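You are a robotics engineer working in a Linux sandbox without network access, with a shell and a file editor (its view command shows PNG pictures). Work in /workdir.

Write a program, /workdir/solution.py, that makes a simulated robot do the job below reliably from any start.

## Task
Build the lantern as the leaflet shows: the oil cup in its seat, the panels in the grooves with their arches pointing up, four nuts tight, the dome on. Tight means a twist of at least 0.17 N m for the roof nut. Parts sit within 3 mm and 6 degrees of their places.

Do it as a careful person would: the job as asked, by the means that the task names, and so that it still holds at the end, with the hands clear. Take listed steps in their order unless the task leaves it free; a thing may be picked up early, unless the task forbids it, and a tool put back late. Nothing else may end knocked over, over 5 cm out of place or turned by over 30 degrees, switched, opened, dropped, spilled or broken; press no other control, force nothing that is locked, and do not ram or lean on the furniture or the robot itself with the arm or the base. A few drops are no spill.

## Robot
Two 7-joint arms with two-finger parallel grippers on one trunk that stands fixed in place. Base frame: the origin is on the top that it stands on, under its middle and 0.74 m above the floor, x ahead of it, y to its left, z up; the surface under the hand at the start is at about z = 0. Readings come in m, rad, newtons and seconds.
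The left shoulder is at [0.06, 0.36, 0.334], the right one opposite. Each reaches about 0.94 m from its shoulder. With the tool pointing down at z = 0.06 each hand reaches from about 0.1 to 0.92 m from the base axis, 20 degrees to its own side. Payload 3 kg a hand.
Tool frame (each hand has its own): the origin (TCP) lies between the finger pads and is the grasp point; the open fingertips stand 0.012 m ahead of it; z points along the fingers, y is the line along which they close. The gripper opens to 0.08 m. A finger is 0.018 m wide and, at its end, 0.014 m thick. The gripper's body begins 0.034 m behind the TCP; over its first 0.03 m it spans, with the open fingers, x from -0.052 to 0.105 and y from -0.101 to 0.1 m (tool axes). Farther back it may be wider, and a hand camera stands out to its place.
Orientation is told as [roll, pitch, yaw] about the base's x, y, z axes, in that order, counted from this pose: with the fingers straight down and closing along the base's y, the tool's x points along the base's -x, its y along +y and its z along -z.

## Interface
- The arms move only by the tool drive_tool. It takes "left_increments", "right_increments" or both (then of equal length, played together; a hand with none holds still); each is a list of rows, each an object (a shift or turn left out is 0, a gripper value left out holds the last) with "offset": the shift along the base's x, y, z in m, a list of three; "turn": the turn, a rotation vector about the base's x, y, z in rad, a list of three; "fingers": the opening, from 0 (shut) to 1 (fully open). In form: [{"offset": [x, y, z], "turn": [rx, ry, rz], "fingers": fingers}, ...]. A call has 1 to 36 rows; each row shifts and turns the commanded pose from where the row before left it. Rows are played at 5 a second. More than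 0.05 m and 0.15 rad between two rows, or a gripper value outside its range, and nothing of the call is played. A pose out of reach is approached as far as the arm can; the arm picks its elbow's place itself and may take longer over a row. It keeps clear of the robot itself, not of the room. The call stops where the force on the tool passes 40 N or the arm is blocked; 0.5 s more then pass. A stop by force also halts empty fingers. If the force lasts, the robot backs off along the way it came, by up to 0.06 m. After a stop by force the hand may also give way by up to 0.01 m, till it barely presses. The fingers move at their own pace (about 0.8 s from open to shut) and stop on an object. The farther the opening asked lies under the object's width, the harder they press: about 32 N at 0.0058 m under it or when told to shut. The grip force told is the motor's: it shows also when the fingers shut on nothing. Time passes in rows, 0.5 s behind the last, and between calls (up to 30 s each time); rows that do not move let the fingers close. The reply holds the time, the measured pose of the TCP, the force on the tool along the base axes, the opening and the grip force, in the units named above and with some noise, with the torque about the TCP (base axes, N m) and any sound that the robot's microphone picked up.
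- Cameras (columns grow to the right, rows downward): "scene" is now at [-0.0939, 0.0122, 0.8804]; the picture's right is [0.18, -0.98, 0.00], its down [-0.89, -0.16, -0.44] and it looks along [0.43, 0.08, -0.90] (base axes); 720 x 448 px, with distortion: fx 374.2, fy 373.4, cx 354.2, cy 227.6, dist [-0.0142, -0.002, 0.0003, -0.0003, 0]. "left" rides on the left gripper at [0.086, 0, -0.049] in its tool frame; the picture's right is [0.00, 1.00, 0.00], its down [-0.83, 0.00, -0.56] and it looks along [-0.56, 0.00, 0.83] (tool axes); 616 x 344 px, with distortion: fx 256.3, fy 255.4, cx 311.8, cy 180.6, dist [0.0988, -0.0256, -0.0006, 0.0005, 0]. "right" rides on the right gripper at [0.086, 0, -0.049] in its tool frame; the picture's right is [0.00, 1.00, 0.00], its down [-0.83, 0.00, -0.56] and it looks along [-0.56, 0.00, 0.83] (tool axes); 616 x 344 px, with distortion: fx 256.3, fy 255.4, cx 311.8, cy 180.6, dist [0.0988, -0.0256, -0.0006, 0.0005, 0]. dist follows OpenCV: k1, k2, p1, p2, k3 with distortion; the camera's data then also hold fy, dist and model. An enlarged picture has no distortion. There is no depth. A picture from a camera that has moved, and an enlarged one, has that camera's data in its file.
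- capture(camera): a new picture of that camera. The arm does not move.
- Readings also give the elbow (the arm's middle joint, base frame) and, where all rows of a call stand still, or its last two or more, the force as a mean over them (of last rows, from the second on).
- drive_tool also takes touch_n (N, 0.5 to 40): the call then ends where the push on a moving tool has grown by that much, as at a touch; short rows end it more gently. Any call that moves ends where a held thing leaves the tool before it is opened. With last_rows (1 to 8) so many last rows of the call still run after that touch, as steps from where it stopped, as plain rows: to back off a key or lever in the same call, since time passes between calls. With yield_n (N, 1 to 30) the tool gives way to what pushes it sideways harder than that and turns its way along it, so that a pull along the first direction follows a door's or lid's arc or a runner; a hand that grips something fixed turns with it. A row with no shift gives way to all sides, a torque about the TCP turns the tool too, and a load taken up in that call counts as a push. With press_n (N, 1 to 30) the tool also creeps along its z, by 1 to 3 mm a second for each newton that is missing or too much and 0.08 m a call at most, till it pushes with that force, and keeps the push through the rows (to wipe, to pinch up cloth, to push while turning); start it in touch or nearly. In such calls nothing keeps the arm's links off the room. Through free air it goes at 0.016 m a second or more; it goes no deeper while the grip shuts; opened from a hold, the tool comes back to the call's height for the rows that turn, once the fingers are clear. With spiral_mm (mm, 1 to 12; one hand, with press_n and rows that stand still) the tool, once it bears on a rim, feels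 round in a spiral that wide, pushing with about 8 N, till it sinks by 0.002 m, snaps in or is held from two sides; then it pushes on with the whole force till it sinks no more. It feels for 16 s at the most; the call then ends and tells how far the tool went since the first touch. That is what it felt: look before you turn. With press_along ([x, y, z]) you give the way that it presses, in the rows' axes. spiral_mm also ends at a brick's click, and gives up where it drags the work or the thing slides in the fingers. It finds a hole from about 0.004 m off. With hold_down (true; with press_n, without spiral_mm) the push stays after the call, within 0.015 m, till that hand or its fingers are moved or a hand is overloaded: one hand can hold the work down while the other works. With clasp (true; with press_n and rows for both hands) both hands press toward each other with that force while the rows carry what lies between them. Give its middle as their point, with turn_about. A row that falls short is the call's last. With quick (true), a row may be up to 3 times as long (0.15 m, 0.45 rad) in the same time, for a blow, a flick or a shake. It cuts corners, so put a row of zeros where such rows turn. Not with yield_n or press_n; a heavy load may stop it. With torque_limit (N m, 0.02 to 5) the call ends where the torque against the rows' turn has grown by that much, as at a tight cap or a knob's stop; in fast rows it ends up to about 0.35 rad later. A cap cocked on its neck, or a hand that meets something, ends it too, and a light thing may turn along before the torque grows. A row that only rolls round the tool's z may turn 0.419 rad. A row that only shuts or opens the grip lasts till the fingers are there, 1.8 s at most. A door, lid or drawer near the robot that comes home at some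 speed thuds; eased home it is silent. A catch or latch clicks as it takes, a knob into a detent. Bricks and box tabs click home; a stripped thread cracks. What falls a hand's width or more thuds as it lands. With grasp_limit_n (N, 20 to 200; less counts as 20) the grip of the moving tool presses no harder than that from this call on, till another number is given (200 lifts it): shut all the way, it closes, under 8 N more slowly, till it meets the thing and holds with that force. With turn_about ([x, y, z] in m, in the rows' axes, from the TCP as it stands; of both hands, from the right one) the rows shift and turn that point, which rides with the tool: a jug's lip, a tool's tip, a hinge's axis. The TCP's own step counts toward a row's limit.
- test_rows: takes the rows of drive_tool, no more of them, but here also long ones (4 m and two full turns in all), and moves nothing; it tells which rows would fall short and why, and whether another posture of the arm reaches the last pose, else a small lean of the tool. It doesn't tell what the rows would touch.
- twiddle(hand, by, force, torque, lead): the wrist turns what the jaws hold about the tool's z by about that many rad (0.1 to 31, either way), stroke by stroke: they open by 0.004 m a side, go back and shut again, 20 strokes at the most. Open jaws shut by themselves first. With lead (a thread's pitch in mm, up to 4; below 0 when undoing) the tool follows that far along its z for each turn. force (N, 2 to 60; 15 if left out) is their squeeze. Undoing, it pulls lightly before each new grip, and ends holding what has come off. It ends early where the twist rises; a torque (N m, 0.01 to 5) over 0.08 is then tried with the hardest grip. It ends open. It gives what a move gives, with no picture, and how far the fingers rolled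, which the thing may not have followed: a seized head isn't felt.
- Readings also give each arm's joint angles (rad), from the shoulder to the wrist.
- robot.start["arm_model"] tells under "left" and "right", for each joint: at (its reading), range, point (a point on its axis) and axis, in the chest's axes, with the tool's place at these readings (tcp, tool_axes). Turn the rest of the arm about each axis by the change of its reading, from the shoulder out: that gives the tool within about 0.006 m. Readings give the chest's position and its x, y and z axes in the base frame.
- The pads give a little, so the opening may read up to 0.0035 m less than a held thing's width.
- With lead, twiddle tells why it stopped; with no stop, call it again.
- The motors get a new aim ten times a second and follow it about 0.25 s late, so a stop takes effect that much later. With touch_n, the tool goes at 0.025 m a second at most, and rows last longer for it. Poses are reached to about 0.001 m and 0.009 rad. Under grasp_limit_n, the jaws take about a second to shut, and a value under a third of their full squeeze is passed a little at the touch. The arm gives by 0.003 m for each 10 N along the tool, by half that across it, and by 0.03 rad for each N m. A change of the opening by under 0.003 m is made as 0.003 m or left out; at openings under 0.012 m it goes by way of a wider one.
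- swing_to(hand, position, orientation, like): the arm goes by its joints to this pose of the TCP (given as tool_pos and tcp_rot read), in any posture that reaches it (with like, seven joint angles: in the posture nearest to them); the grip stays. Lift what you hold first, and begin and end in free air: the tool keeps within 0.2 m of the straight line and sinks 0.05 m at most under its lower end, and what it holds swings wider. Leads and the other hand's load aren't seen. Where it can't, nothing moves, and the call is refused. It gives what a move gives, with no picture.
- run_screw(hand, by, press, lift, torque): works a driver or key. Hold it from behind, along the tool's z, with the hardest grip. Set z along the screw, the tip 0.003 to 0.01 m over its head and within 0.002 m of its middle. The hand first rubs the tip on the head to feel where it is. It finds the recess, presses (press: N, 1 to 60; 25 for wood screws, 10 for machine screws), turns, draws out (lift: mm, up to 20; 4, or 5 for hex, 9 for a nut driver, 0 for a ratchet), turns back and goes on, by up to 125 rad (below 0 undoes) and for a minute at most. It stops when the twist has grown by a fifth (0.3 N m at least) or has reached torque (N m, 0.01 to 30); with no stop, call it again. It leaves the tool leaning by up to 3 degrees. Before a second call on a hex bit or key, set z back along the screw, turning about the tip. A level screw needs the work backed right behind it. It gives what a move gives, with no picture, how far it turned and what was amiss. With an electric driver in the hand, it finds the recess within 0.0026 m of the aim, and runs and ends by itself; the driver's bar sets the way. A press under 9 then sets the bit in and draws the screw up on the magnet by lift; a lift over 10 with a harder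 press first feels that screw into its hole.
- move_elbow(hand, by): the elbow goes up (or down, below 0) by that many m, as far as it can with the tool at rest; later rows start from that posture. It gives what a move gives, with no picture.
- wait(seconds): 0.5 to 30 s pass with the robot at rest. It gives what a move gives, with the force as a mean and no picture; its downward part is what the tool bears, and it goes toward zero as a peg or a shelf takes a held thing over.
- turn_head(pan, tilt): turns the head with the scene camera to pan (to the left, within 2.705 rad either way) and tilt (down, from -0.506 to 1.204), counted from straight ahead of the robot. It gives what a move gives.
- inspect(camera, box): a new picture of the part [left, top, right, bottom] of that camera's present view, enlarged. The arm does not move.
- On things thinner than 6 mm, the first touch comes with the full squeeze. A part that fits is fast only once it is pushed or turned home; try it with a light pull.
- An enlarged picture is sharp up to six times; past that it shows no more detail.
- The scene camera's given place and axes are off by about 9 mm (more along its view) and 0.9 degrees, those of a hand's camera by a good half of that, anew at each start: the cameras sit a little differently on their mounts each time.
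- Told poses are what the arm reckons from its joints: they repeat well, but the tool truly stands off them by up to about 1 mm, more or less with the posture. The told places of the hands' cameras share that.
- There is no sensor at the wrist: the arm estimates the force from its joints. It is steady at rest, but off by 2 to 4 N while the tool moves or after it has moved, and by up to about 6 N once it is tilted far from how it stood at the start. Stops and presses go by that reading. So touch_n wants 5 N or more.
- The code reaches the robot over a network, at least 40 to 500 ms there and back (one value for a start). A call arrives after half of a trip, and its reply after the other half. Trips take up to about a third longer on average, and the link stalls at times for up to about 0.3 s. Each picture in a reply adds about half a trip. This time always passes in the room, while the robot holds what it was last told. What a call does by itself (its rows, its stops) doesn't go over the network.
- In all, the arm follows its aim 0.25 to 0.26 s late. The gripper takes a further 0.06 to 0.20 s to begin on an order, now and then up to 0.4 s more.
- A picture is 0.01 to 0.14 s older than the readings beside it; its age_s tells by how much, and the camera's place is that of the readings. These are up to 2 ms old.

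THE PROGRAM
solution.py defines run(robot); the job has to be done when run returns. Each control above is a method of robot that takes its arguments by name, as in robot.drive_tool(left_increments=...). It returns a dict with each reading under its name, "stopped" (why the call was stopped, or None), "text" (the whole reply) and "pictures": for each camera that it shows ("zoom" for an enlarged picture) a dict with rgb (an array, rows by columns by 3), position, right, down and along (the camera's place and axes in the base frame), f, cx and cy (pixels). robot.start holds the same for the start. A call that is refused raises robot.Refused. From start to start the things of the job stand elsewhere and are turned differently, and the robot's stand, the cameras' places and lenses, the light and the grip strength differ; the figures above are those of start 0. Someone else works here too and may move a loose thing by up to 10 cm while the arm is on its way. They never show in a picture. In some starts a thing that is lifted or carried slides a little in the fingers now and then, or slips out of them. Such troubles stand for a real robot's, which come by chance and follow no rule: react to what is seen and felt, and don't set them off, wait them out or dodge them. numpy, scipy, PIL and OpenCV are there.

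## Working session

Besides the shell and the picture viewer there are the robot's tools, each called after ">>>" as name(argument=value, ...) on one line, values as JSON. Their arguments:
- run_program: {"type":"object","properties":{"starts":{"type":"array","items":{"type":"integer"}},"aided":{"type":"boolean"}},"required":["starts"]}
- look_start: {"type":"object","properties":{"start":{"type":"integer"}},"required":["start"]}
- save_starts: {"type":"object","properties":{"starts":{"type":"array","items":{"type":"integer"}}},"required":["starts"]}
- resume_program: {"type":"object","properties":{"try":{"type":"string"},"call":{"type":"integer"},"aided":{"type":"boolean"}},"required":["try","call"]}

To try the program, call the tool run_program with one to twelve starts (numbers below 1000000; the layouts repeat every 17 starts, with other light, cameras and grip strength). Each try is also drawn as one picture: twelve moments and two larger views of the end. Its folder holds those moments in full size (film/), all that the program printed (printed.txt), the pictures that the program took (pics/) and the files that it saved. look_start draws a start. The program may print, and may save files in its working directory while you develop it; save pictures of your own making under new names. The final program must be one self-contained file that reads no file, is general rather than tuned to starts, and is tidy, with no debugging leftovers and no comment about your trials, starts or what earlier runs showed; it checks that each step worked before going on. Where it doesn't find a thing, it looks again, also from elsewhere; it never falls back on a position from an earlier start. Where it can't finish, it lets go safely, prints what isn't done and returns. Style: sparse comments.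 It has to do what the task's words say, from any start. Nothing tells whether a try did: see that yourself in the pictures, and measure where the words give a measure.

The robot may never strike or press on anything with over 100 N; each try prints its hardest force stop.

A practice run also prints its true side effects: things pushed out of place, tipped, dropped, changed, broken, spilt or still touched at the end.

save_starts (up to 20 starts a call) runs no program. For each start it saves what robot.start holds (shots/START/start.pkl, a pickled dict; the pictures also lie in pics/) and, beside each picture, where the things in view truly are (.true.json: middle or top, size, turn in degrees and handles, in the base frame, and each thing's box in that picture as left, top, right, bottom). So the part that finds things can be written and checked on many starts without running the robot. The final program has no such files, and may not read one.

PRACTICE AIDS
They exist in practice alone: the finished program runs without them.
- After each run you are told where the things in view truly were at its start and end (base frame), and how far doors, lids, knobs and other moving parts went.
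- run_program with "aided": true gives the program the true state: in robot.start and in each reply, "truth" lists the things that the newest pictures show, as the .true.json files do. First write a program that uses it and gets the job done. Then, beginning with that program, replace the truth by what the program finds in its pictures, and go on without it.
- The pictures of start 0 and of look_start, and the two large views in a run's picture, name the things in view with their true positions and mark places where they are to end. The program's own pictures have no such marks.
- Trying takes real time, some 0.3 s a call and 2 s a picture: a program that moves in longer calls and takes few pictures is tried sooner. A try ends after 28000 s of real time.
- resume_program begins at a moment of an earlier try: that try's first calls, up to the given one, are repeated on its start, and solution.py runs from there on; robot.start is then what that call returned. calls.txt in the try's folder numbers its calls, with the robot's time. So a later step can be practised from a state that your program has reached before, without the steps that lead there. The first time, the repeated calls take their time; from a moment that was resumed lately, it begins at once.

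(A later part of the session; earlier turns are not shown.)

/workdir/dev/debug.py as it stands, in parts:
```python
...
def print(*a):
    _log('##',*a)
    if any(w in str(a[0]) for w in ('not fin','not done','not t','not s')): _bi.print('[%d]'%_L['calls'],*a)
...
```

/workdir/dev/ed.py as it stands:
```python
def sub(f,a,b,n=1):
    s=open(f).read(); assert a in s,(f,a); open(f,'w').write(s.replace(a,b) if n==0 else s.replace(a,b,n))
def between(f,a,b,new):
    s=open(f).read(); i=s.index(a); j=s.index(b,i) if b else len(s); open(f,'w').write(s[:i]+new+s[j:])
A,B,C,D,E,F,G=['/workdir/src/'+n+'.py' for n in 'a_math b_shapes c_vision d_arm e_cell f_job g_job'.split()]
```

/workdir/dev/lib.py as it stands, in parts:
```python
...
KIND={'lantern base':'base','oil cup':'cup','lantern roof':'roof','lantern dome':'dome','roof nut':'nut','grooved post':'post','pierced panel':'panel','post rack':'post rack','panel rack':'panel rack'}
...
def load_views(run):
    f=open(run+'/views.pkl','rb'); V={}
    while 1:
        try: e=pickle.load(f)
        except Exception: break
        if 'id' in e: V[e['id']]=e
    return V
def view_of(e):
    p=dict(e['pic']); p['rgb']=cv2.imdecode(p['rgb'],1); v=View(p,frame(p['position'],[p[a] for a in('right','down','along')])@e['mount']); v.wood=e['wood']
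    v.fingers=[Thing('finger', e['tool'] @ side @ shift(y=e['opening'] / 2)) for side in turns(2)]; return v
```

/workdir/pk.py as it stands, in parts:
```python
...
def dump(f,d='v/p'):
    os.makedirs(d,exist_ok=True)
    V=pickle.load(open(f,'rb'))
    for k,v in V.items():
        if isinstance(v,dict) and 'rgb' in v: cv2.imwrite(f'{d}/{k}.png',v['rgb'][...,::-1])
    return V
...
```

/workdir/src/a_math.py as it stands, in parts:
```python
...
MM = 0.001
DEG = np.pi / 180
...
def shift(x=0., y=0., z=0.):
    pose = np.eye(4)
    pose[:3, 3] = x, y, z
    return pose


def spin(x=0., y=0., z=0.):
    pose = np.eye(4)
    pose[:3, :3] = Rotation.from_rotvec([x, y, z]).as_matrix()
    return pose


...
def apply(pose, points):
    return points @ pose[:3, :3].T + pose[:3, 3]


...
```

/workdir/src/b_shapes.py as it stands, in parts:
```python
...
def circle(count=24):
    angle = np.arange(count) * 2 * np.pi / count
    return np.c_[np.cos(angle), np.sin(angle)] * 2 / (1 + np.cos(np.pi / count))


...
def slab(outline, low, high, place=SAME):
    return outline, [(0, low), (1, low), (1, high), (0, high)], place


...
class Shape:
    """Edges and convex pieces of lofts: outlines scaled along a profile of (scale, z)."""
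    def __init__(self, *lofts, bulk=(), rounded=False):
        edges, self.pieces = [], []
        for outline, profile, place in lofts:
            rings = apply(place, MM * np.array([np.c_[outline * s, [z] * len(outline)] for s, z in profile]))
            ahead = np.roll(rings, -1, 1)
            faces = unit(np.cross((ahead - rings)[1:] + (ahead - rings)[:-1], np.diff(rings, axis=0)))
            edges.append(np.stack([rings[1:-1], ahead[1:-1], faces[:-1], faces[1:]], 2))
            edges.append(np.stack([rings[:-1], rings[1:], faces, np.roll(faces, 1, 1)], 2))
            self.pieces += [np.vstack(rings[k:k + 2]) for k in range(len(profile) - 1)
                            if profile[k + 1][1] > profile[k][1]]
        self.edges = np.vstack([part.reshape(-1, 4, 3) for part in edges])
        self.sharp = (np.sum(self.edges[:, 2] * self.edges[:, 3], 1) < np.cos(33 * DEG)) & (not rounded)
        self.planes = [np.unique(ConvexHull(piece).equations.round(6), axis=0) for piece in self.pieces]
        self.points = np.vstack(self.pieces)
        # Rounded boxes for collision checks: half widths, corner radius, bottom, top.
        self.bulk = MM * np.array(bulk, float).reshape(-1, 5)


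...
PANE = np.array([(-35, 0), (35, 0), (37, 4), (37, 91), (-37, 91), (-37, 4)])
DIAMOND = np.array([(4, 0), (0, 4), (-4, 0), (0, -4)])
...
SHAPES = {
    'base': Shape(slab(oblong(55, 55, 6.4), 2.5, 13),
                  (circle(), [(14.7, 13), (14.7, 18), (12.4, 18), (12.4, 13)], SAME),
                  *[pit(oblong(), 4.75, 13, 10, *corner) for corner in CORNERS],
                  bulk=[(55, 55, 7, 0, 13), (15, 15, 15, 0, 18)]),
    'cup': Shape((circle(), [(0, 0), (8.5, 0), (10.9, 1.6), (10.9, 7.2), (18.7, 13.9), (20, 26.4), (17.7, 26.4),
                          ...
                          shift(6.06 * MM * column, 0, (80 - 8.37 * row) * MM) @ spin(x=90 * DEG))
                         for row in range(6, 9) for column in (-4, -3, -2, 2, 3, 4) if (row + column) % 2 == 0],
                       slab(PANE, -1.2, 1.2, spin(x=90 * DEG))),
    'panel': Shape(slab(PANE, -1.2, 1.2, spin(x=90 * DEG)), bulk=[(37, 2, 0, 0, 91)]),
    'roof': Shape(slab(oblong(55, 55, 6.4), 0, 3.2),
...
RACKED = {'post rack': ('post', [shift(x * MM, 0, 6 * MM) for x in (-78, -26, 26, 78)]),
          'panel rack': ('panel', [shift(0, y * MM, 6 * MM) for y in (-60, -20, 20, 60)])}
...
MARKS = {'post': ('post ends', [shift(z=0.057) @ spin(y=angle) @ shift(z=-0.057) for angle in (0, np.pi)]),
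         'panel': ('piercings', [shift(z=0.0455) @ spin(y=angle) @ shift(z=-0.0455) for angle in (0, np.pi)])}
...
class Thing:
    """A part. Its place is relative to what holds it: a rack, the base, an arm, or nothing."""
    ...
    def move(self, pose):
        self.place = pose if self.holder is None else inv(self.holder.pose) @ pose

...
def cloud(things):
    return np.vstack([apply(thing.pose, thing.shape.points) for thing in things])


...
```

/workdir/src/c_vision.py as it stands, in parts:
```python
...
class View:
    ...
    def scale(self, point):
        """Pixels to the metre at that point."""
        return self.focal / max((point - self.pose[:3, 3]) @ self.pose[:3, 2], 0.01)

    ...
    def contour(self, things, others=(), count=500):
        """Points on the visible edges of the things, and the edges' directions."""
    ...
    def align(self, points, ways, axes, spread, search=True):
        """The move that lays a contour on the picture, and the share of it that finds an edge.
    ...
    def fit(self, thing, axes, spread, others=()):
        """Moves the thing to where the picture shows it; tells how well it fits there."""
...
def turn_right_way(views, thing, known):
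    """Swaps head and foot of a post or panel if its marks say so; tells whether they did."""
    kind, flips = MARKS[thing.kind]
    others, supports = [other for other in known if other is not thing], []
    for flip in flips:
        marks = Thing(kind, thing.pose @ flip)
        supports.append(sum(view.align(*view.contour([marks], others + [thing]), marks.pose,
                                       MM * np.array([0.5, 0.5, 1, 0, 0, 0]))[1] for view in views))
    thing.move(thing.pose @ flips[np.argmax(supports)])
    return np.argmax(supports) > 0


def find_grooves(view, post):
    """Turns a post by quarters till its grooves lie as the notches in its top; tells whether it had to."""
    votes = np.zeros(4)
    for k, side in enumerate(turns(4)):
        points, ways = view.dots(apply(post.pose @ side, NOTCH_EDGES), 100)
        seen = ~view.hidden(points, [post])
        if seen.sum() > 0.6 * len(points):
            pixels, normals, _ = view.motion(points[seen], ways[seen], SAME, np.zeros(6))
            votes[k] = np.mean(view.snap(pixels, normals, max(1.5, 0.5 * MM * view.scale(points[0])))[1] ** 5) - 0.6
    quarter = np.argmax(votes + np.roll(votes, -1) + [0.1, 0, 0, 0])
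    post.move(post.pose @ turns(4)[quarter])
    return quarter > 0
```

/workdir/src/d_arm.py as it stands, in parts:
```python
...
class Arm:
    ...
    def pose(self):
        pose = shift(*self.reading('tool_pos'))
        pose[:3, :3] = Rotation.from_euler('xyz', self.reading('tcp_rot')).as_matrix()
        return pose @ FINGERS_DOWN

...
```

```bash
cd /workdir; cat > dev/marks_ds.py <<'E'
exec(open('/workdir/dev/lib.py').read())
D=[]
for r in sorted(glob.glob('runs/0[34]*')):
    try: V=load_views(r)
    except Exception: continue
    for i,e in V.items():
        for k,P,h in e.get('state',[]):
            if k in MARKS and h is None and P[2,2]<.9:
                c=apply(P,np.array([0,0,.0455 if k=='panel' else .057])); L=[t for t in e['truth'] if KIND.get(t['name'])==k and norm(c-t['centre'])<.006]
                if L and norm(c-e['pic']['position'])<.42 and e['pic']['f']>300: D.append((r,i,k,P,e,L[0]))
print(len(D),sum(d[2]=='panel' for d in D)); pickle.dump(D,open('/tmp/marks.pkl','wb'))
E
python3 dev/marks_ds.py; cat > /tmp/t3.py <<'E'
exec(open('/workdir/dev/lib.py').read())
D=pickle.load(open('/tmp/marks.pkl','rb'))
ang=np.arange(24)*np.pi/12
QF=circle(24)*(3.5+.7*np.cos(4*ang))[:,None]
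for n,o in (('d',DIAMOND),('q',QF)):
  SHAPES[n]=Shape(*[(o, [(1.2, 1.2), (1, 1.2), (1, -1.2), (1.2, -1.2),(1.2,-1.19)],shift(6.06 * MM * column, 0, (80 - 8.37 * row) * MM) @ spin(x=90 * DEG))
                         for row in range(6, 9) for column in (-4, -3, -2, 2, 3, 4) if (row + column) % 2 == 0 and (row,abs(column))!=(6,2)])
for r,i,k,P,e,t in D:
    if k!='panel': continue
    v=view_of(e); th=Thing(k,P); others=[Thing(kk,PP) for kk,PP,h in e['state'] if PP is not P and kk not in RACKED]
    s=v.fit(th,shift(*cloud([th]).mean(0)),[.004,.004,.002,0,0,.05],others)
    if s<.5: continue
    out=[]
    for n in 'dq':
        for flip in MARKS[k][1]:
            m=Thing(n,th.pose@flip); m.shape.planes=[]; pts,w=v.contour([m],others+[th]); out.append('%3d %.2f'%(len(pts),v.align(pts,w,m.pose,MM*np.array([.5,.5,1,0,0,0]))[1]))
    print(r[5:],i,'%.2f'%s,t['tilt'],'sc %d'%v.scale(P[:3,3]),' | '.join(out))
E
python3 /tmp/t3.py | awk 'NR%2==0' | head -70
```

```text
225 172
030_start9 47 0.76 90 sc 2328 338 0.84 | 474 0.15 | 378 0.71 | 263 0.16
030_start9 58 0.78 90 sc 2364 343 0.84 | 483 0.15 | 382 0.70 | 270 0.15
030_start9 76 0.99 90 sc 3689 373 0.52 | 275 0.10 | 412 0.49 | 305 0.13
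034_start0 395 0.85 90 sc 2809 390 0.78 | 291 0.13 | 430 0.78 | 319 0.13
034_start0 412 0.89 90 sc 2802 386 0.81 | 281 0.13 | 426 0.79 | 310 0.15
034_start0 416 0.99 90 sc 3256 269 0.55 | 309 0.10 | 297 0.55 | 343 0.13
034_start1 562 0.79 90 sc 6862 338 0.64 | 420 0.37 | 374 0.65 | 461 0.41
034_start1 581 0.97 90 sc 2503 408 0.73 | 445 0.10 | 450 0.61 | 492 0.13
034_start1 969 0.98 90 sc 2637 234 0.71 | 444 0.10 | 258 0.60 | 489 0.13
034_start1 1003 0.90 90 sc 5103 318 0.51 | 390 0.21 | 352 0.48 | 442 0.25
034_start1 1020 0.83 90 sc 5070 312 0.53 | 389 0.21 | 347 0.50 | 435 0.24
034_start1 1026 0.97 90 sc 3086 498 0.58 | 256 0.12 | 278 0.59 | 282 0.15
034_start1 1107 0.88 84 sc 2955 488 0.61 | 279 0.11 | 272 0.59 | 307 0.13
034_start1 1141 0.87 84 sc 2933 489 0.61 | 276 0.10 | 271 0.59 | 307 0.14
040_start64 661 0.96 90 sc 3813 379 0.51 | 329 0.10 | 424 0.49 | 363 0.13
040_start64 678 0.98 90 sc 2637 425 0.66 | 428 0.13 | 473 0.66 | 474 0.17
047_start91 893 0.69 82 sc 2518 405 0.70 | 447 0.12 | 451 0.59 | 493 0.14
047_start91 959 0.90 90 sc 1542 245 0.90 | 235 0.19 | 274 0.78 | 264 0.25
047_start91 965 0.99 90 sc 1743 137 0.86 |  17 0.00 | 151 0.78 |  19 0.00
047_start91 989 0.94 90 sc 3278   0 0.00 |  53 0.19 |   0 0.00 |  58 0.18
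047_start91 995 0.64 90 sc 1595 125 0.76 |   0 0.00 | 141 0.67 |   0 0.00
047_start91 1037 0.67 90 sc 2431  15 0.00 |  76 0.46 |  17 0.00 |  87 0.43
047_start91 1045 0.97 90 sc 2634 420 0.69 | 442 0.12 | 466 0.65 | 488 0.14
047_start91 1061 0.98 90 sc 2637 421 0.69 | 445 0.12 | 466 0.64 | 491 0.15
047_start91 1067 0.98 90 sc 3116 253 0.58 | 258 0.12 | 279 0.58 | 285 0.15
047_start91 1116 0.96 90 sc 3657 255 0.53 | 312 0.10 | 280 0.51 | 347 0.12
047_start91 1136 0.98 90 sc 2615 422 0.67 | 430 0.13 | 466 0.66 | 474 0.17
047_start91 1155 0.97 90 sc 5795   0 0.00 |   0 0.00 |   0 0.00 |   0 0.00
047_start91 1202 0.97 90 sc 3099 254 0.58 | 259 0.12 | 280 0.58 | 290 0.14
047_start91 1253 0.98 90 sc 3109 254 0.58 | 263 0.12 | 279 0.58 | 292 0.14
047_start92 414 0.98 90 sc 3514 284 0.52 | 260 0.11 | 317 0.53 | 289 0.15
047_start92 435 0.97 90 sc 2623 422 0.70 | 432 0.11 | 469 0.64 | 477 0.15
047_start93 853 0.80 91 sc 1514 227 0.90 | 264 0.23 | 255 0.77 | 293 0.26
047_start93 858 0.75 91 sc 1527 222 0.87 | 231 0.22 | 255 0.81 | 253 0.22
047_start93 899 0.84 91 sc 1548 231 0.89 | 261 0.17 | 260 0.80 | 291 0.22
047_start93 903 0.80 91 sc 1580 226 0.87 | 218 0.21 | 255 0.77 | 249 0.24
047_start93 907 0.84 91 sc 1582 232 0.87 | 243 0.19 | 259 0.80 | 272 0.21
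047_start93 931 0.83 91 sc 3243 257 0.55 | 417 0.11 | 285 0.56 | 476 0.12
047_start93 940 0.73 91 sc 2894 323 0.25 | 315 0.52 | 352 0.27 | 347 0.52
047_start93 985 0.99 91 sc 5508 147 0.47 | 157 0.19 | 168 0.43 | 173 0.15
047_start93 1004 0.91 91 sc 3119   0 0.00 | 115 0.12 |   0 0.00 | 127 0.09
047_start93 1086 0.96 90 sc 2801 445 0.67 | 425 0.15 | 493 0.62 | 474 0.17
047_start93 1093 0.93 90 sc 2636 421 0.15 | 441 0.68 | 468 0.16 | 488 0.62
047_start93 1110 0.93 90 sc 2654 428 0.15 | 445 0.67 | 472 0.18 | 493 0.62
047_start93 1114 0.92 90 sc 3160 255 0.14 | 263 0.61 | 285 0.15 | 293 0.54
047_start93 1121 0.94 90 sc 4209 331 0.51 | 359 0.19 | 369 0.45 | 409 0.20
047_start93 1128 0.92 90 sc 3155 256 0.15 | 263 0.59 | 284 0.15 | 294 0.53
047_start93 1135 0.94 90 sc 4223 331 0.49 | 363 0.18 | 370 0.45 | 411 0.20
047_start93 1142 0.92 90 sc 3174 258 0.14 | 263 0.60 | 286 0.15 | 294 0.53
047_start93 1149 0.92 90 sc 4308 338 0.48 | 299 0.19 | 376 0.43 | 330 0.20
047_start93 1156 0.92 90 sc 3150 256 0.15 | 261 0.61 | 283 0.14 | 293 0.52
047_start93 1163 0.94 90 sc 4284 337 0.51 | 317 0.20 | 374 0.44 | 353 0.21
047_start93 1170 0.92 90 sc 3169 258 0.15 | 261 0.60 | 285 0.15 | 291 0.54
047_start93 1177 0.93 90 sc 4308 339 0.50 | 310 0.18 | 378 0.44 | 344 0.20
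047_start93 1184 0.92 90 sc 3187 258 0.15 | 265 0.60 | 284 0.16 | 294 0.55
047_start93 1191 0.93 90 sc 4251 336 0.51 | 325 0.20 | 373 0.45 | 367 0.21
047_start94 814 0.94 90 sc 3741 499 0.53 | 316 0.10 | 276 0.49 | 353 0.13
047_start94 832 0.98 90 sc 2621 421 0.66 | 424 0.12 | 466 0.66 | 474 0.16
047_start95 564 0.87 90 sc 4866 310 0.54 | 390 0.21 | 346 0.49 | 434 0.24
047_start95 582 0.84 90 sc 4798 301 0.52 | 382 0.21 | 336 0.51 | 419 0.24
047_start95 589 0.98 90 sc 3079 497 0.56 | 255 0.14 | 275 0.60 | 284 0.19
047_start98 592 0.89 90 sc 2806 444 0.12 | 422 0.65 | 491 0.17 | 471 0.63
047_start98 600 0.79 90 sc 3394 265 0.54 | 253 0.12 | 294 0.51 | 284 0.16
047_start98 620 0.86 90 sc 4555 355 0.11 | 256 0.44 | 390 0.13 | 281 0.45
```

```bash
cd /workdir; cat > /tmp/e.py <<'E'
exec(open('/workdir/dev/ed.py').read())
sub(B,"""                         for row in range(6, 9) for column in (-4, -3, -2, 2, 3, 4) if (row + column) % 2 == 0],
                       slab(PANE, -1.2, 1.2, spin(x=90 * DEG))),
""","""                         for row, aside in ((6, 4), (7, 3), (8, 2), (8, 4)) for column in (-aside, aside)]),
""")
sub(B,"self.points = np.vstack(self.pieces)","self.points = np.vstack([np.empty((0, 3)), *self.pieces])")
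between(C,"    others, supports = [other for other in known if other is not thing], []","def find_grooves",'''    others, votes = [*{*known, thing}], np.array([0.02, 0])
    for (k, flip), view in product(enumerate(flips), views):
        marks = Thing(kind, thing.pose @ flip)
        points, ways = view.contour([marks], others)
        support = view.align(points, ways, marks.pose, MM * np.array([0.5, 0.5, 1, 0, 0, 0]))[1]
        votes[k] += (support - 0.33) * np.clip(len(points) / 70 - 0.5, 0, 1)
    thing.move(thing.pose @ flips[votes.argmax()])
    print('votes', votes.round(2))  # dev
    return votes.argmax() > 0


''')
E
python3 /tmp/e.py; sed -n '/^def turn_right_way/,/^def find_g/p' src/c_vision.py; cat > /tmp/t3.py <<'E'
exec(open('/workdir/dev/lib.py').read())
D=pickle.load(open('/tmp/marks.pkl','rb'))
import builtins
for kind in ('panel','post'):
  R=[]
  for r,i,k,P,e,t in D:
    if k!=kind: continue
    v=view_of(e); th=Thing(k,P); others=[Thing(kk,PP) for kk,PP,h in e['state'] if PP is not P and kk not in RACKED]
    s=v.fit(th,shift(*cloud([th]).mean(0)),[.004,.004,.002,0,0,.05],others)
    if s<.5: continue
    print=lambda *a: R.append((r[-2:],i,*a[1]))
    turn_right_way([v],th,others); print=builtins.print
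  d=np.array([a[2]-a[3] for a in R]); print(kind,len(R),'weak',[(a[0],a[1],round(float(a[2]),2),round(float(a[3]),2)) for a in R if abs(a[2]-a[3])<.15]); print('flips',[(a[0],a[1],round(float(a[2]-a[3]),2)) for a in R if a[3]>a[2]])
E
python3 /tmp/t3.py
```

```text
def turn_right_way(views, thing, known):
    """Swaps head and foot of a post or panel if its marks say so; tells whether they did."""
    kind, flips = MARKS[thing.kind]
    others, votes = [*{*known, thing}], np.array([0.02, 0])
    for (k, flip), view in product(enumerate(flips), views):
        marks = Thing(kind, thing.pose @ flip)
        points, ways = view.contour([marks], others)
        support = view.align(points, ways, marks.pose, MM * np.array([0.5, 0.5, 1, 0, 0, 0]))[1]
        votes[k] += (support - 0.33) * np.clip(len(points) / 70 - 0.5, 0, 1)
    thing.move(thing.pose @ flips[votes.argmax()])
    print('votes', votes.round(2))  # dev
    return votes.argmax() > 0


def find_grooves(view, post):
panel 129 weak [('t1', 562, 0.11, -0.01), ('t1', 1005, 0.1, -0.04), ('91', 962, 0.14, 0.0), ('91', 986, 0.02, 0.02), ('91', 989, 0.02, 0.0), ('91', 991, 0.02, -0.11), ('91', 1037, 0.02, 0.08), ('91', 1043, 0.02, -0.02), ('91', 1155, 0.02, 0.0), ('93', 919, 0.02, 0.0), ('93', 933, 0.07, 0.0), ('93', 985, 0.07, -0.07), ('93', 987, 0.02, 0.0), ('93', 1004, 0.02, -0.05), ('93', 1006, 0.02, 0.0)]
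flips [('91', 1037, -0.06), ('93', 940, -0.33), ('93', 942, -0.2), ('93', 1093, -0.23), ('93', 1095, -0.23), ('93', 1110, -0.24), ('93', 1112, -0.28), ('93', 1114, -0.36), ('93', 1126, -0.3), ('93', 1128, -0.38), ('93', 1140, -0.3), ('93', 1142, -0.35), ('93', 1154, -0.3), ('93', 1156, -0.37), ('93', 1168, -0.29), ('93', 1170, -0.37), ('93', 1182, -0.28), ('93', 1184, -0.36), ('98', 592, -0.32), ('98', 594, -0.5), ('98', 618, -0.34), ('98', 620, -0.5)]
post 49 weak [('64', 585, 0.12, -0.0), ('64', 587, 0.07, 0.0), ('64', 620, 0.1, 0.0), ('78', 401, 0.02, 0.0), ('78', 403, 0.02, 0.0), ('96', 454, 0.03, 0.01), ('96', 469, 0.13, 0.0), ('96', 671, 0.12, -0.02), ('97', 421, -0.0, -0.0), ('97', 451, 0.1, -0.0), ('97', 453, 0.05, -0.04), ('98', 397, 0.02, 0.0)]
flips []
```

```bash
cd /workdir; ls; wc -l src/*; cat src/a_math.py src/b_shapes.py
```

```text
__pycache__
dev
held.py
lg.sh
mk.sh
mont.py
pics
pk.py
resume.sh
runs
shots
show.py
slips.py
solution.py
src
src_old1
src_old2
src_old3
src_old4
src_old5
src_old6
src_old7
src_old8
start0
sum.sh
sum2.sh
v
v.sh
    69 src/a_math.py
   218 src/b_shapes.py
   400 src/c_vision.py
   304 src/d_arm.py
   159 src/e_cell.py
   385 src/f_job.py
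   533 src/g_job.py
  2068 total
"""Builds the lantern: oil cup, posts, panels, roof, nuts, dome.

Poses are 4 x 4 matrices in the base frame. Parts are found and measured by fitting their
shapes to the hand cameras' pictures; arm, grasp and posture are chosen with a collision model.
"""
from collections import namedtuple
from itertools import product

import cv2
import numpy as np
from numpy.linalg import inv, norm
from scipy.sparse.csgraph import dijkstra
from scipy.spatial import ConvexHull
from scipy.spatial.distance import cdist
from scipy.spatial.transform import Rotation

MM = 0.001
DEG = np.pi / 180
SAME = np.eye(4)
FINGERS_DOWN = np.diag([-1., 1., -1., 1.])
RANDOM = np.random.default_rng(0)


class Trouble(Exception):
    """A step did not go as it should."""


def shift(x=0., y=0., z=0.):
    pose = np.eye(4)
    pose[:3, 3] = x, y, z
    return pose


def spin(x=0., y=0., z=0.):
    pose = np.eye(4)
    pose[:3, :3] = Rotation.from_rotvec([x, y, z]).as_matrix()
    return pose


def frame(position, axes):
    pose = shift(*position)
    pose[:3, :3] = Rotation.from_matrix(np.transpose(axes)).as_matrix()
    return pose


def apply(pose, points):
    return points @ pose[:3, :3].T + pose[:3, 3]


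def unit(vectors):
    return vectors / np.maximum(norm(vectors, axis=-1, keepdims=True), 1e-12)


def gap(start, goal):
    """Shift and rotation vector that lead from one pose to another."""
    turn = goal[..., :3, :3] @ np.swapaxes(start[..., :3, :3], -1, -2)
    return goal[..., :3, 3] - start[..., :3, 3], Rotation.from_matrix(turn).as_rotvec()


def heading(vector):
    return np.arctan2(vector[1], vector[0])


def tilt_of(tools):
    return np.arccos(np.clip(-tools[..., 2, 2], -1, 1))


def turns(count):
    return [spin(z=2 * np.pi * k / count) for k in range(count)]


# ---------------------------------------------------------------- shapes (given in mm)

def circle(count=24):
    angle = np.arange(count) * 2 * np.pi / count
    return np.c_[np.cos(angle), np.sin(angle)] * 2 / (1 + np.cos(np.pi / count))


def oblong(x=1., y=1., corner=0.):
    """Outline with these half widths and rounded corners."""
    steps = np.linspace(0, np.pi / 2, 5) if corner else np.zeros(1)
    signs = (1, 1), (-1, 1), (-1, -1), (1, -1)
    return np.array([(sx * (x - corner) + corner * np.cos(a), sy * (y - corner) + corner * np.sin(a))
                     for k, (sx, sy) in enumerate(signs) for a in steps + k * np.pi / 2])


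def slab(outline, low, high, place=SAME):
    return outline, [(0, low), (1, low), (1, high), (0, high)], place


def pit(outline, size, top, depth, x, y):
    return outline, [(1.2 * size, top), (size, top), (size, top - depth)], shift(x * MM, y * MM)


class Shape:
    """Edges and convex pieces of lofts: outlines scaled along a profile of (scale, z)."""

    def __init__(self, *lofts, bulk=(), rounded=False):
        edges, self.pieces = [], []
        for outline, profile, place in lofts:
            rings = apply(place, MM * np.array([np.c_[outline * s, [z] * len(outline)] for s, z in profile]))
            ahead = np.roll(rings, -1, 1)
            faces = unit(np.cross((ahead - rings)[1:] + (ahead - rings)[:-1], np.diff(rings, axis=0)))
            edges.append(np.stack([rings[1:-1], ahead[1:-1], faces[:-1], faces[1:]], 2))
            edges.append(np.stack([rings[:-1], rings[1:], faces, np.roll(faces, 1, 1)], 2))
            self.pieces += [np.vstack(rings[k:k + 2]) for k in range(len(profile) - 1)
                            if profile[k + 1][1] > profile[k][1]]
        self.edges = np.vstack([part.reshape(-1, 4, 3) for part in edges])
        self.sharp = (np.sum(self.edges[:, 2] * self.edges[:, 3], 1) < np.cos(33 * DEG)) & (not rounded)
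        self.planes = [np.unique(ConvexHull(piece).equations.round(6), axis=0) for piece in self.pieces]
        self.points = np.vstack([np.empty((0, 3)), *self.pieces])
        # Rounded boxes for collision checks: half widths, corner radius, bottom, top.
        self.bulk = MM * np.array(bulk, float).reshape(-1, 5)


CORNERS = [(-41, -41), (41, -41), (41, 41), (-41, 41)]
GROOVED = np.array([(-7, -7), (7, -7), (7, -1.8), (3.3, -1.8), (3.3, 1.8), (7, 1.8), (7, 7), (1.8, 7),
                    (1.8, 3.3), (-1.8, 3.3), (-1.8, 7), (-7, 7)])
PANE = np.array([(-35, 0), (35, 0), (37, 4), (37, 91), (-37, 91), (-37, 4)])
DIAMOND = np.array([(4, 0), (0, 4), (-4, 0), (0, -4)])
FOOT = oblong(), [(0, 0), (2.85, 0), (4.35, 1.5), (4.35, 11)], SAME
STUD = circle(16), [(3, 103), (3, 114), (2, 115), (0, 115)], SAME
SHAPES = {
    'base': Shape(slab(oblong(55, 55, 6.4), 2.5, 13),
                  (circle(), [(14.7, 13), (14.7, 18), (12.4, 18), (12.4, 13)], SAME),
                  *[pit(oblong(), 4.75, 13, 10, *corner) for corner in CORNERS],
                  bulk=[(55, 55, 7, 0, 13), (15, 15, 15, 0, 18)]),
    'cup': Shape((circle(), [(0, 0), (8.5, 0), (10.9, 1.6), (10.9, 7.2), (18.7, 13.9), (20, 26.4), (17.7, 26.4),
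                             (17, 15)], SAME), bulk=[(20, 20, 20, 0, 30)]),
    'post': Shape(FOOT, slab(GROOVED, 11, 103), STUD, bulk=[(7, 7, 0, 0, 103), (3, 3, 3, 0, 115)]),
    'post ends': Shape(FOOT, STUD),
    'piercings': Shape(*[(DIAMOND, [(1.2, 1.2), (1, 1.2), (1, -1.2), (1.2, -1.2)],
                          shift(6.06 * MM * column, 0, (80 - 8.37 * row) * MM) @ spin(x=90 * DEG))
                         for row, aside in ((6, 4), (7, 3), (8, 2), (8, 4)) for column in (-aside, aside)]),
    'panel': Shape(slab(PANE, -1.2, 1.2, spin(x=90 * DEG)), bulk=[(37, 2, 0, 0, 91)]),
    'roof': Shape(slab(oblong(55, 55, 6.4), 0, 3.2),
                  (circle(32), [(33, 3.2), (27, 9.2), (27, 17.7), (24.8, 17.7), (24.8, 9)], SAME),
                  *[pit(circle(12), 3.85, 3.2, 3, *corner) for corner in CORNERS],
                  bulk=[(55, 55, 7, 0, 3), (27, 27, 27, 0, 18)]),
    'nut': Shape((circle(), [(0, 0), (8.6, 0), (8.6, 3), (12.3, 5), (12.2, 17), (4.7, 25), (4.7, 28),
                             (0.5, 34), (0, 34)], SAME), bulk=[(12.5, 12.5, 12.5, 0, 33.5)], rounded=True),
    'dome': Shape((circle(), [(0, 0), (23, 0), (23, 7), (27.3, 7), (27.3, 9), (25, 10.5), (27.9, 18), (28.6, 23),
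                              (27.6, 28.5), (20.8, 40), (17.4, 44), (5, 52.5), (5, 54), (7.5, 57), (7.5, 66), (2, 70),
                              (0.6, 78), (0, 78)], SAME),
                  bulk=[(28.5, 28.5, 28.5, 0, 45), (8, 8, 8, 0, 78)], rounded=True),
    'post rack': Shape(slab(oblong(100, 25), 0, 17), bulk=[(100, 25, 0, 0, 17)]),
    'panel rack': Shape(slab(oblong(50, 75), 0, 22), bulk=[(50, 75, 0, 0, 22)]),
    'leaflet': Shape(slab(np.array([(0, 0), (193, 0), (96.5, 265)]), 0, 420, spin(x=90 * DEG))),
    'finger': Shape(slab(oblong(9.5, 7.5), -8, 12, shift(y=7 * MM)), slab(oblong(11, 11), -36, -8, shift(y=17 * MM))),
}
RACKED = {'post rack': ('post', [shift(x * MM, 0, 6 * MM) for x in (-78, -26, 26, 78)]),
          'panel rack': ('panel', [shift(0, y * MM, 6 * MM) for y in (-60, -20, 20, 60)])}
# Where the parts belong in the base's frame.
PLACES = {'cup': [shift(z=13 * MM) @ yaw for yaw in turns(24)],
          'post': [side @ shift(-41 * MM, -41 * MM, 2 * MM) for side in turns(4)],
          'panel': [side @ shift(0, -41 * MM, 13 * MM) @ flip for side in turns(4) for flip in turns(2)],
          'roof': [shift(z=105 * MM) @ yaw for yaw in turns(4)],
          'nut': [side @ shift(-41 * MM, -41 * MM, 108 * MM) @ yaw for side in turns(4) for yaw in turns(24)],
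          'dome': [shift(z=116 * MM) @ yaw for yaw in turns(24)]}
LEANS = np.array([spin(x, y) for x, y in product(np.linspace(-0.24, 0.24, 25), repeat=2)])
GROOVE_TOPS = MM * np.array([(5, 0, 103), (0, 5, 103)])
NOTCH_EDGES = MM * np.array([[(4.3, y, 103), (6.4, y, 103)] for y in (-1.8, 1.8)])
LANTERN = 0.055, 0.055, 0, 0, 0.145
ROUND = 'cup', 'nut', 'dome'


def grounded(kind, pose):
    """The same attitude of a part, standing on the table over the origin."""
    points = apply(pose, SHAPES[kind].points)
    return shift(*-(points.min(0) + points.max(0))[:2] / 2, -points[:, 2].min()) @ pose


# The attitudes that a part can rest in on the table; the first is the one it is laid down in.
RESTS = {kind: [grounded(kind, spin(y=tilt * DEG) @ spin(z=(kind == 'panel') * np.pi / 2)) for tilt in tilts]
         for kind, tilts in (('cup', (84, 0, 180)), ('post', (90, 0)), ('panel', (90,)), ('roof', (0, 180, 160)),
                             ('nut', (93, 0, 123)), ('dome', (100, 0)))}
LYING = {kind: rests[0] for kind, rests in RESTS.items() if kind != 'roof'}
# The turns about its axis after which a part is taken for the same.
SPINS = {'post': turns(4), 'panel': turns(2), 'roof': turns(4), **dict.fromkeys(ROUND, turns(24))}
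# What tells a part's head from its foot, and the turns that leave the rest of it much the same.
MARKS = {'post': ('post ends', [shift(z=0.057) @ spin(y=angle) @ shift(z=-0.057) for angle in (0, np.pi)]),
         'panel': ('piercings', [shift(z=0.0455) @ spin(y=angle) @ shift(z=-0.0455) for angle in (0, np.pi)])}
# Edges of a pad of the open hand in the tool frame; they tell how the camera sits on its mount.
PAD_EDGES = MM * np.array([
    (7.8, 49.5, 11.6, 7.5, 41.1, 11.7), (9.8, 49.1, 8, 9.7, 49.2, -3),
    (9.2, 47.6, -5.5, -1.8, 47.7, -5.5), (-2.5, 40, 12.8, -6.3, 39.9, 11.7),
    (-7.5, 39.9, 9.6, -8.1, 40, 6.2), (-7.7, 39.8, 0.6, -7.7, 39.9, -4.4),
    (-7.6, 47.5, -5.1, -7.5, 42, -5)]).reshape(-1, 2, 3)


class Thing:
    """A part. Its place is relative to what holds it: a rack, the base, an arm, or nothing."""

    def __init__(self, kind, place=SAME, holder=None):
        self.kind, self.shape, self.load, self.holder = kind, SHAPES[kind], [], None
        self.attach(holder, place)
        if kind in RACKED:
            content, slots = RACKED[kind]
            for slot in slots:
                Thing(content, slot, self)

    @property
    def pose(self):
        return self.place if self.holder is None else self.holder.pose @ self.place

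    def attach(self, holder, place):
        if self.holder is not None:
            self.holder.load.remove(self)
        if holder is not None:
            holder.load.append(self)
        self.holder, self.place = holder, place

    def move(self, pose):
        self.place = pose if self.holder is None else inv(self.holder.pose) @ pose

    def boxes(self):
        return [(self.pose, box) for box in self.shape.bulk]

    def family(self):
        return [self] + [member for thing in self.load for member in thing.family()]


def upright(thing):
    return thing.pose[2, 2] > 0.95


def lying(thing, rest):
    """The pose of a part, turned about its axis till it lies as a rest pose does."""
    pose, up = thing.pose, rest[2, :3]
    spins = [spin(z=heading(pose[2]) - heading(up))] if thing.kind in ROUND else SPINS[thing.kind]
    return max((pose @ turn for turn in spins), key=lambda pose: pose[2, :3] @ up)


def levelled(pose, rest):
    """The rest pose on the table under a pose that is nearly in it."""
    spot = pose @ inv(rest)
    return shift(*spot[:2, 3]) @ spin(z=heading(spot[:3, 0])) @ rest


def squared(place):
    """A place in the tool frame, corrected so that the part's faces lie flat on the pads."""
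    normal = place[:3, np.abs(place[1, :3]).argmax()]
    place = spin(*np.cross(normal * np.sign(normal[1]), [0, 1, 0])) @ place
    return shift(y=-place[1, 3]) @ place


def resting(thing):
    """The rest pose on the table that a part is nearly in, if any."""
    for rest in RESTS[thing.kind]:
        pose = lying(thing, rest) if abs(rest[2, 2]) < 0.99 else thing.pose
        way, turn = gap(pose, levelled(pose, rest))
        if norm(way) < 0.004 and norm(turn) < 0.12:
            return levelled(pose, rest)


def vacant(places, holder, thing):
    """Those of a holder's places that no other thing of this kind takes."""
    others = [other for other in holder.load if other.kind == thing.kind and other is not thing]
    return [place for place in places if all(norm((place - other.place)[:2, 3]) > 0.02 for other in others)]


def cloud(things):
    return np.vstack([apply(thing.pose, thing.shape.points) for thing in things])


def box_gaps(points, pose, box):
    """How far points lie beside and over or under a rounded box."""
    x, y, corner, low, high = box
    a, b, c = (pose[:3, :3].T @ (points - pose[:3, 3]).reshape(-1, 3).T).reshape(3, *points.shape[:-1])
    side = np.hypot(np.maximum(abs(a) - (x - corner), 0), np.maximum(abs(b) - (y - corner), 0)) - corner
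    return np.maximum(side, 0), np.maximum(np.maximum(low - c, c - high), 0)


def distance(points, boxes):
    nearest = np.full(points.shape[:-1], np.inf)
    for pose, box in boxes:
        nearest = np.minimum(nearest, np.hypot(*box_gaps(points, pose, box)))
    return nearest


def height(points, boxes):
    """Height of the table, or of the upright boxes, at these places."""
    tops = np.zeros(points.shape[:-1])
    for pose, box in boxes:
        if pose[2, 2] > 0.95:
            tops = np.maximum(tops, (box_gaps(points, pose, box)[0] == 0) * (pose[2, 3] + box[4]))
    return tops
```

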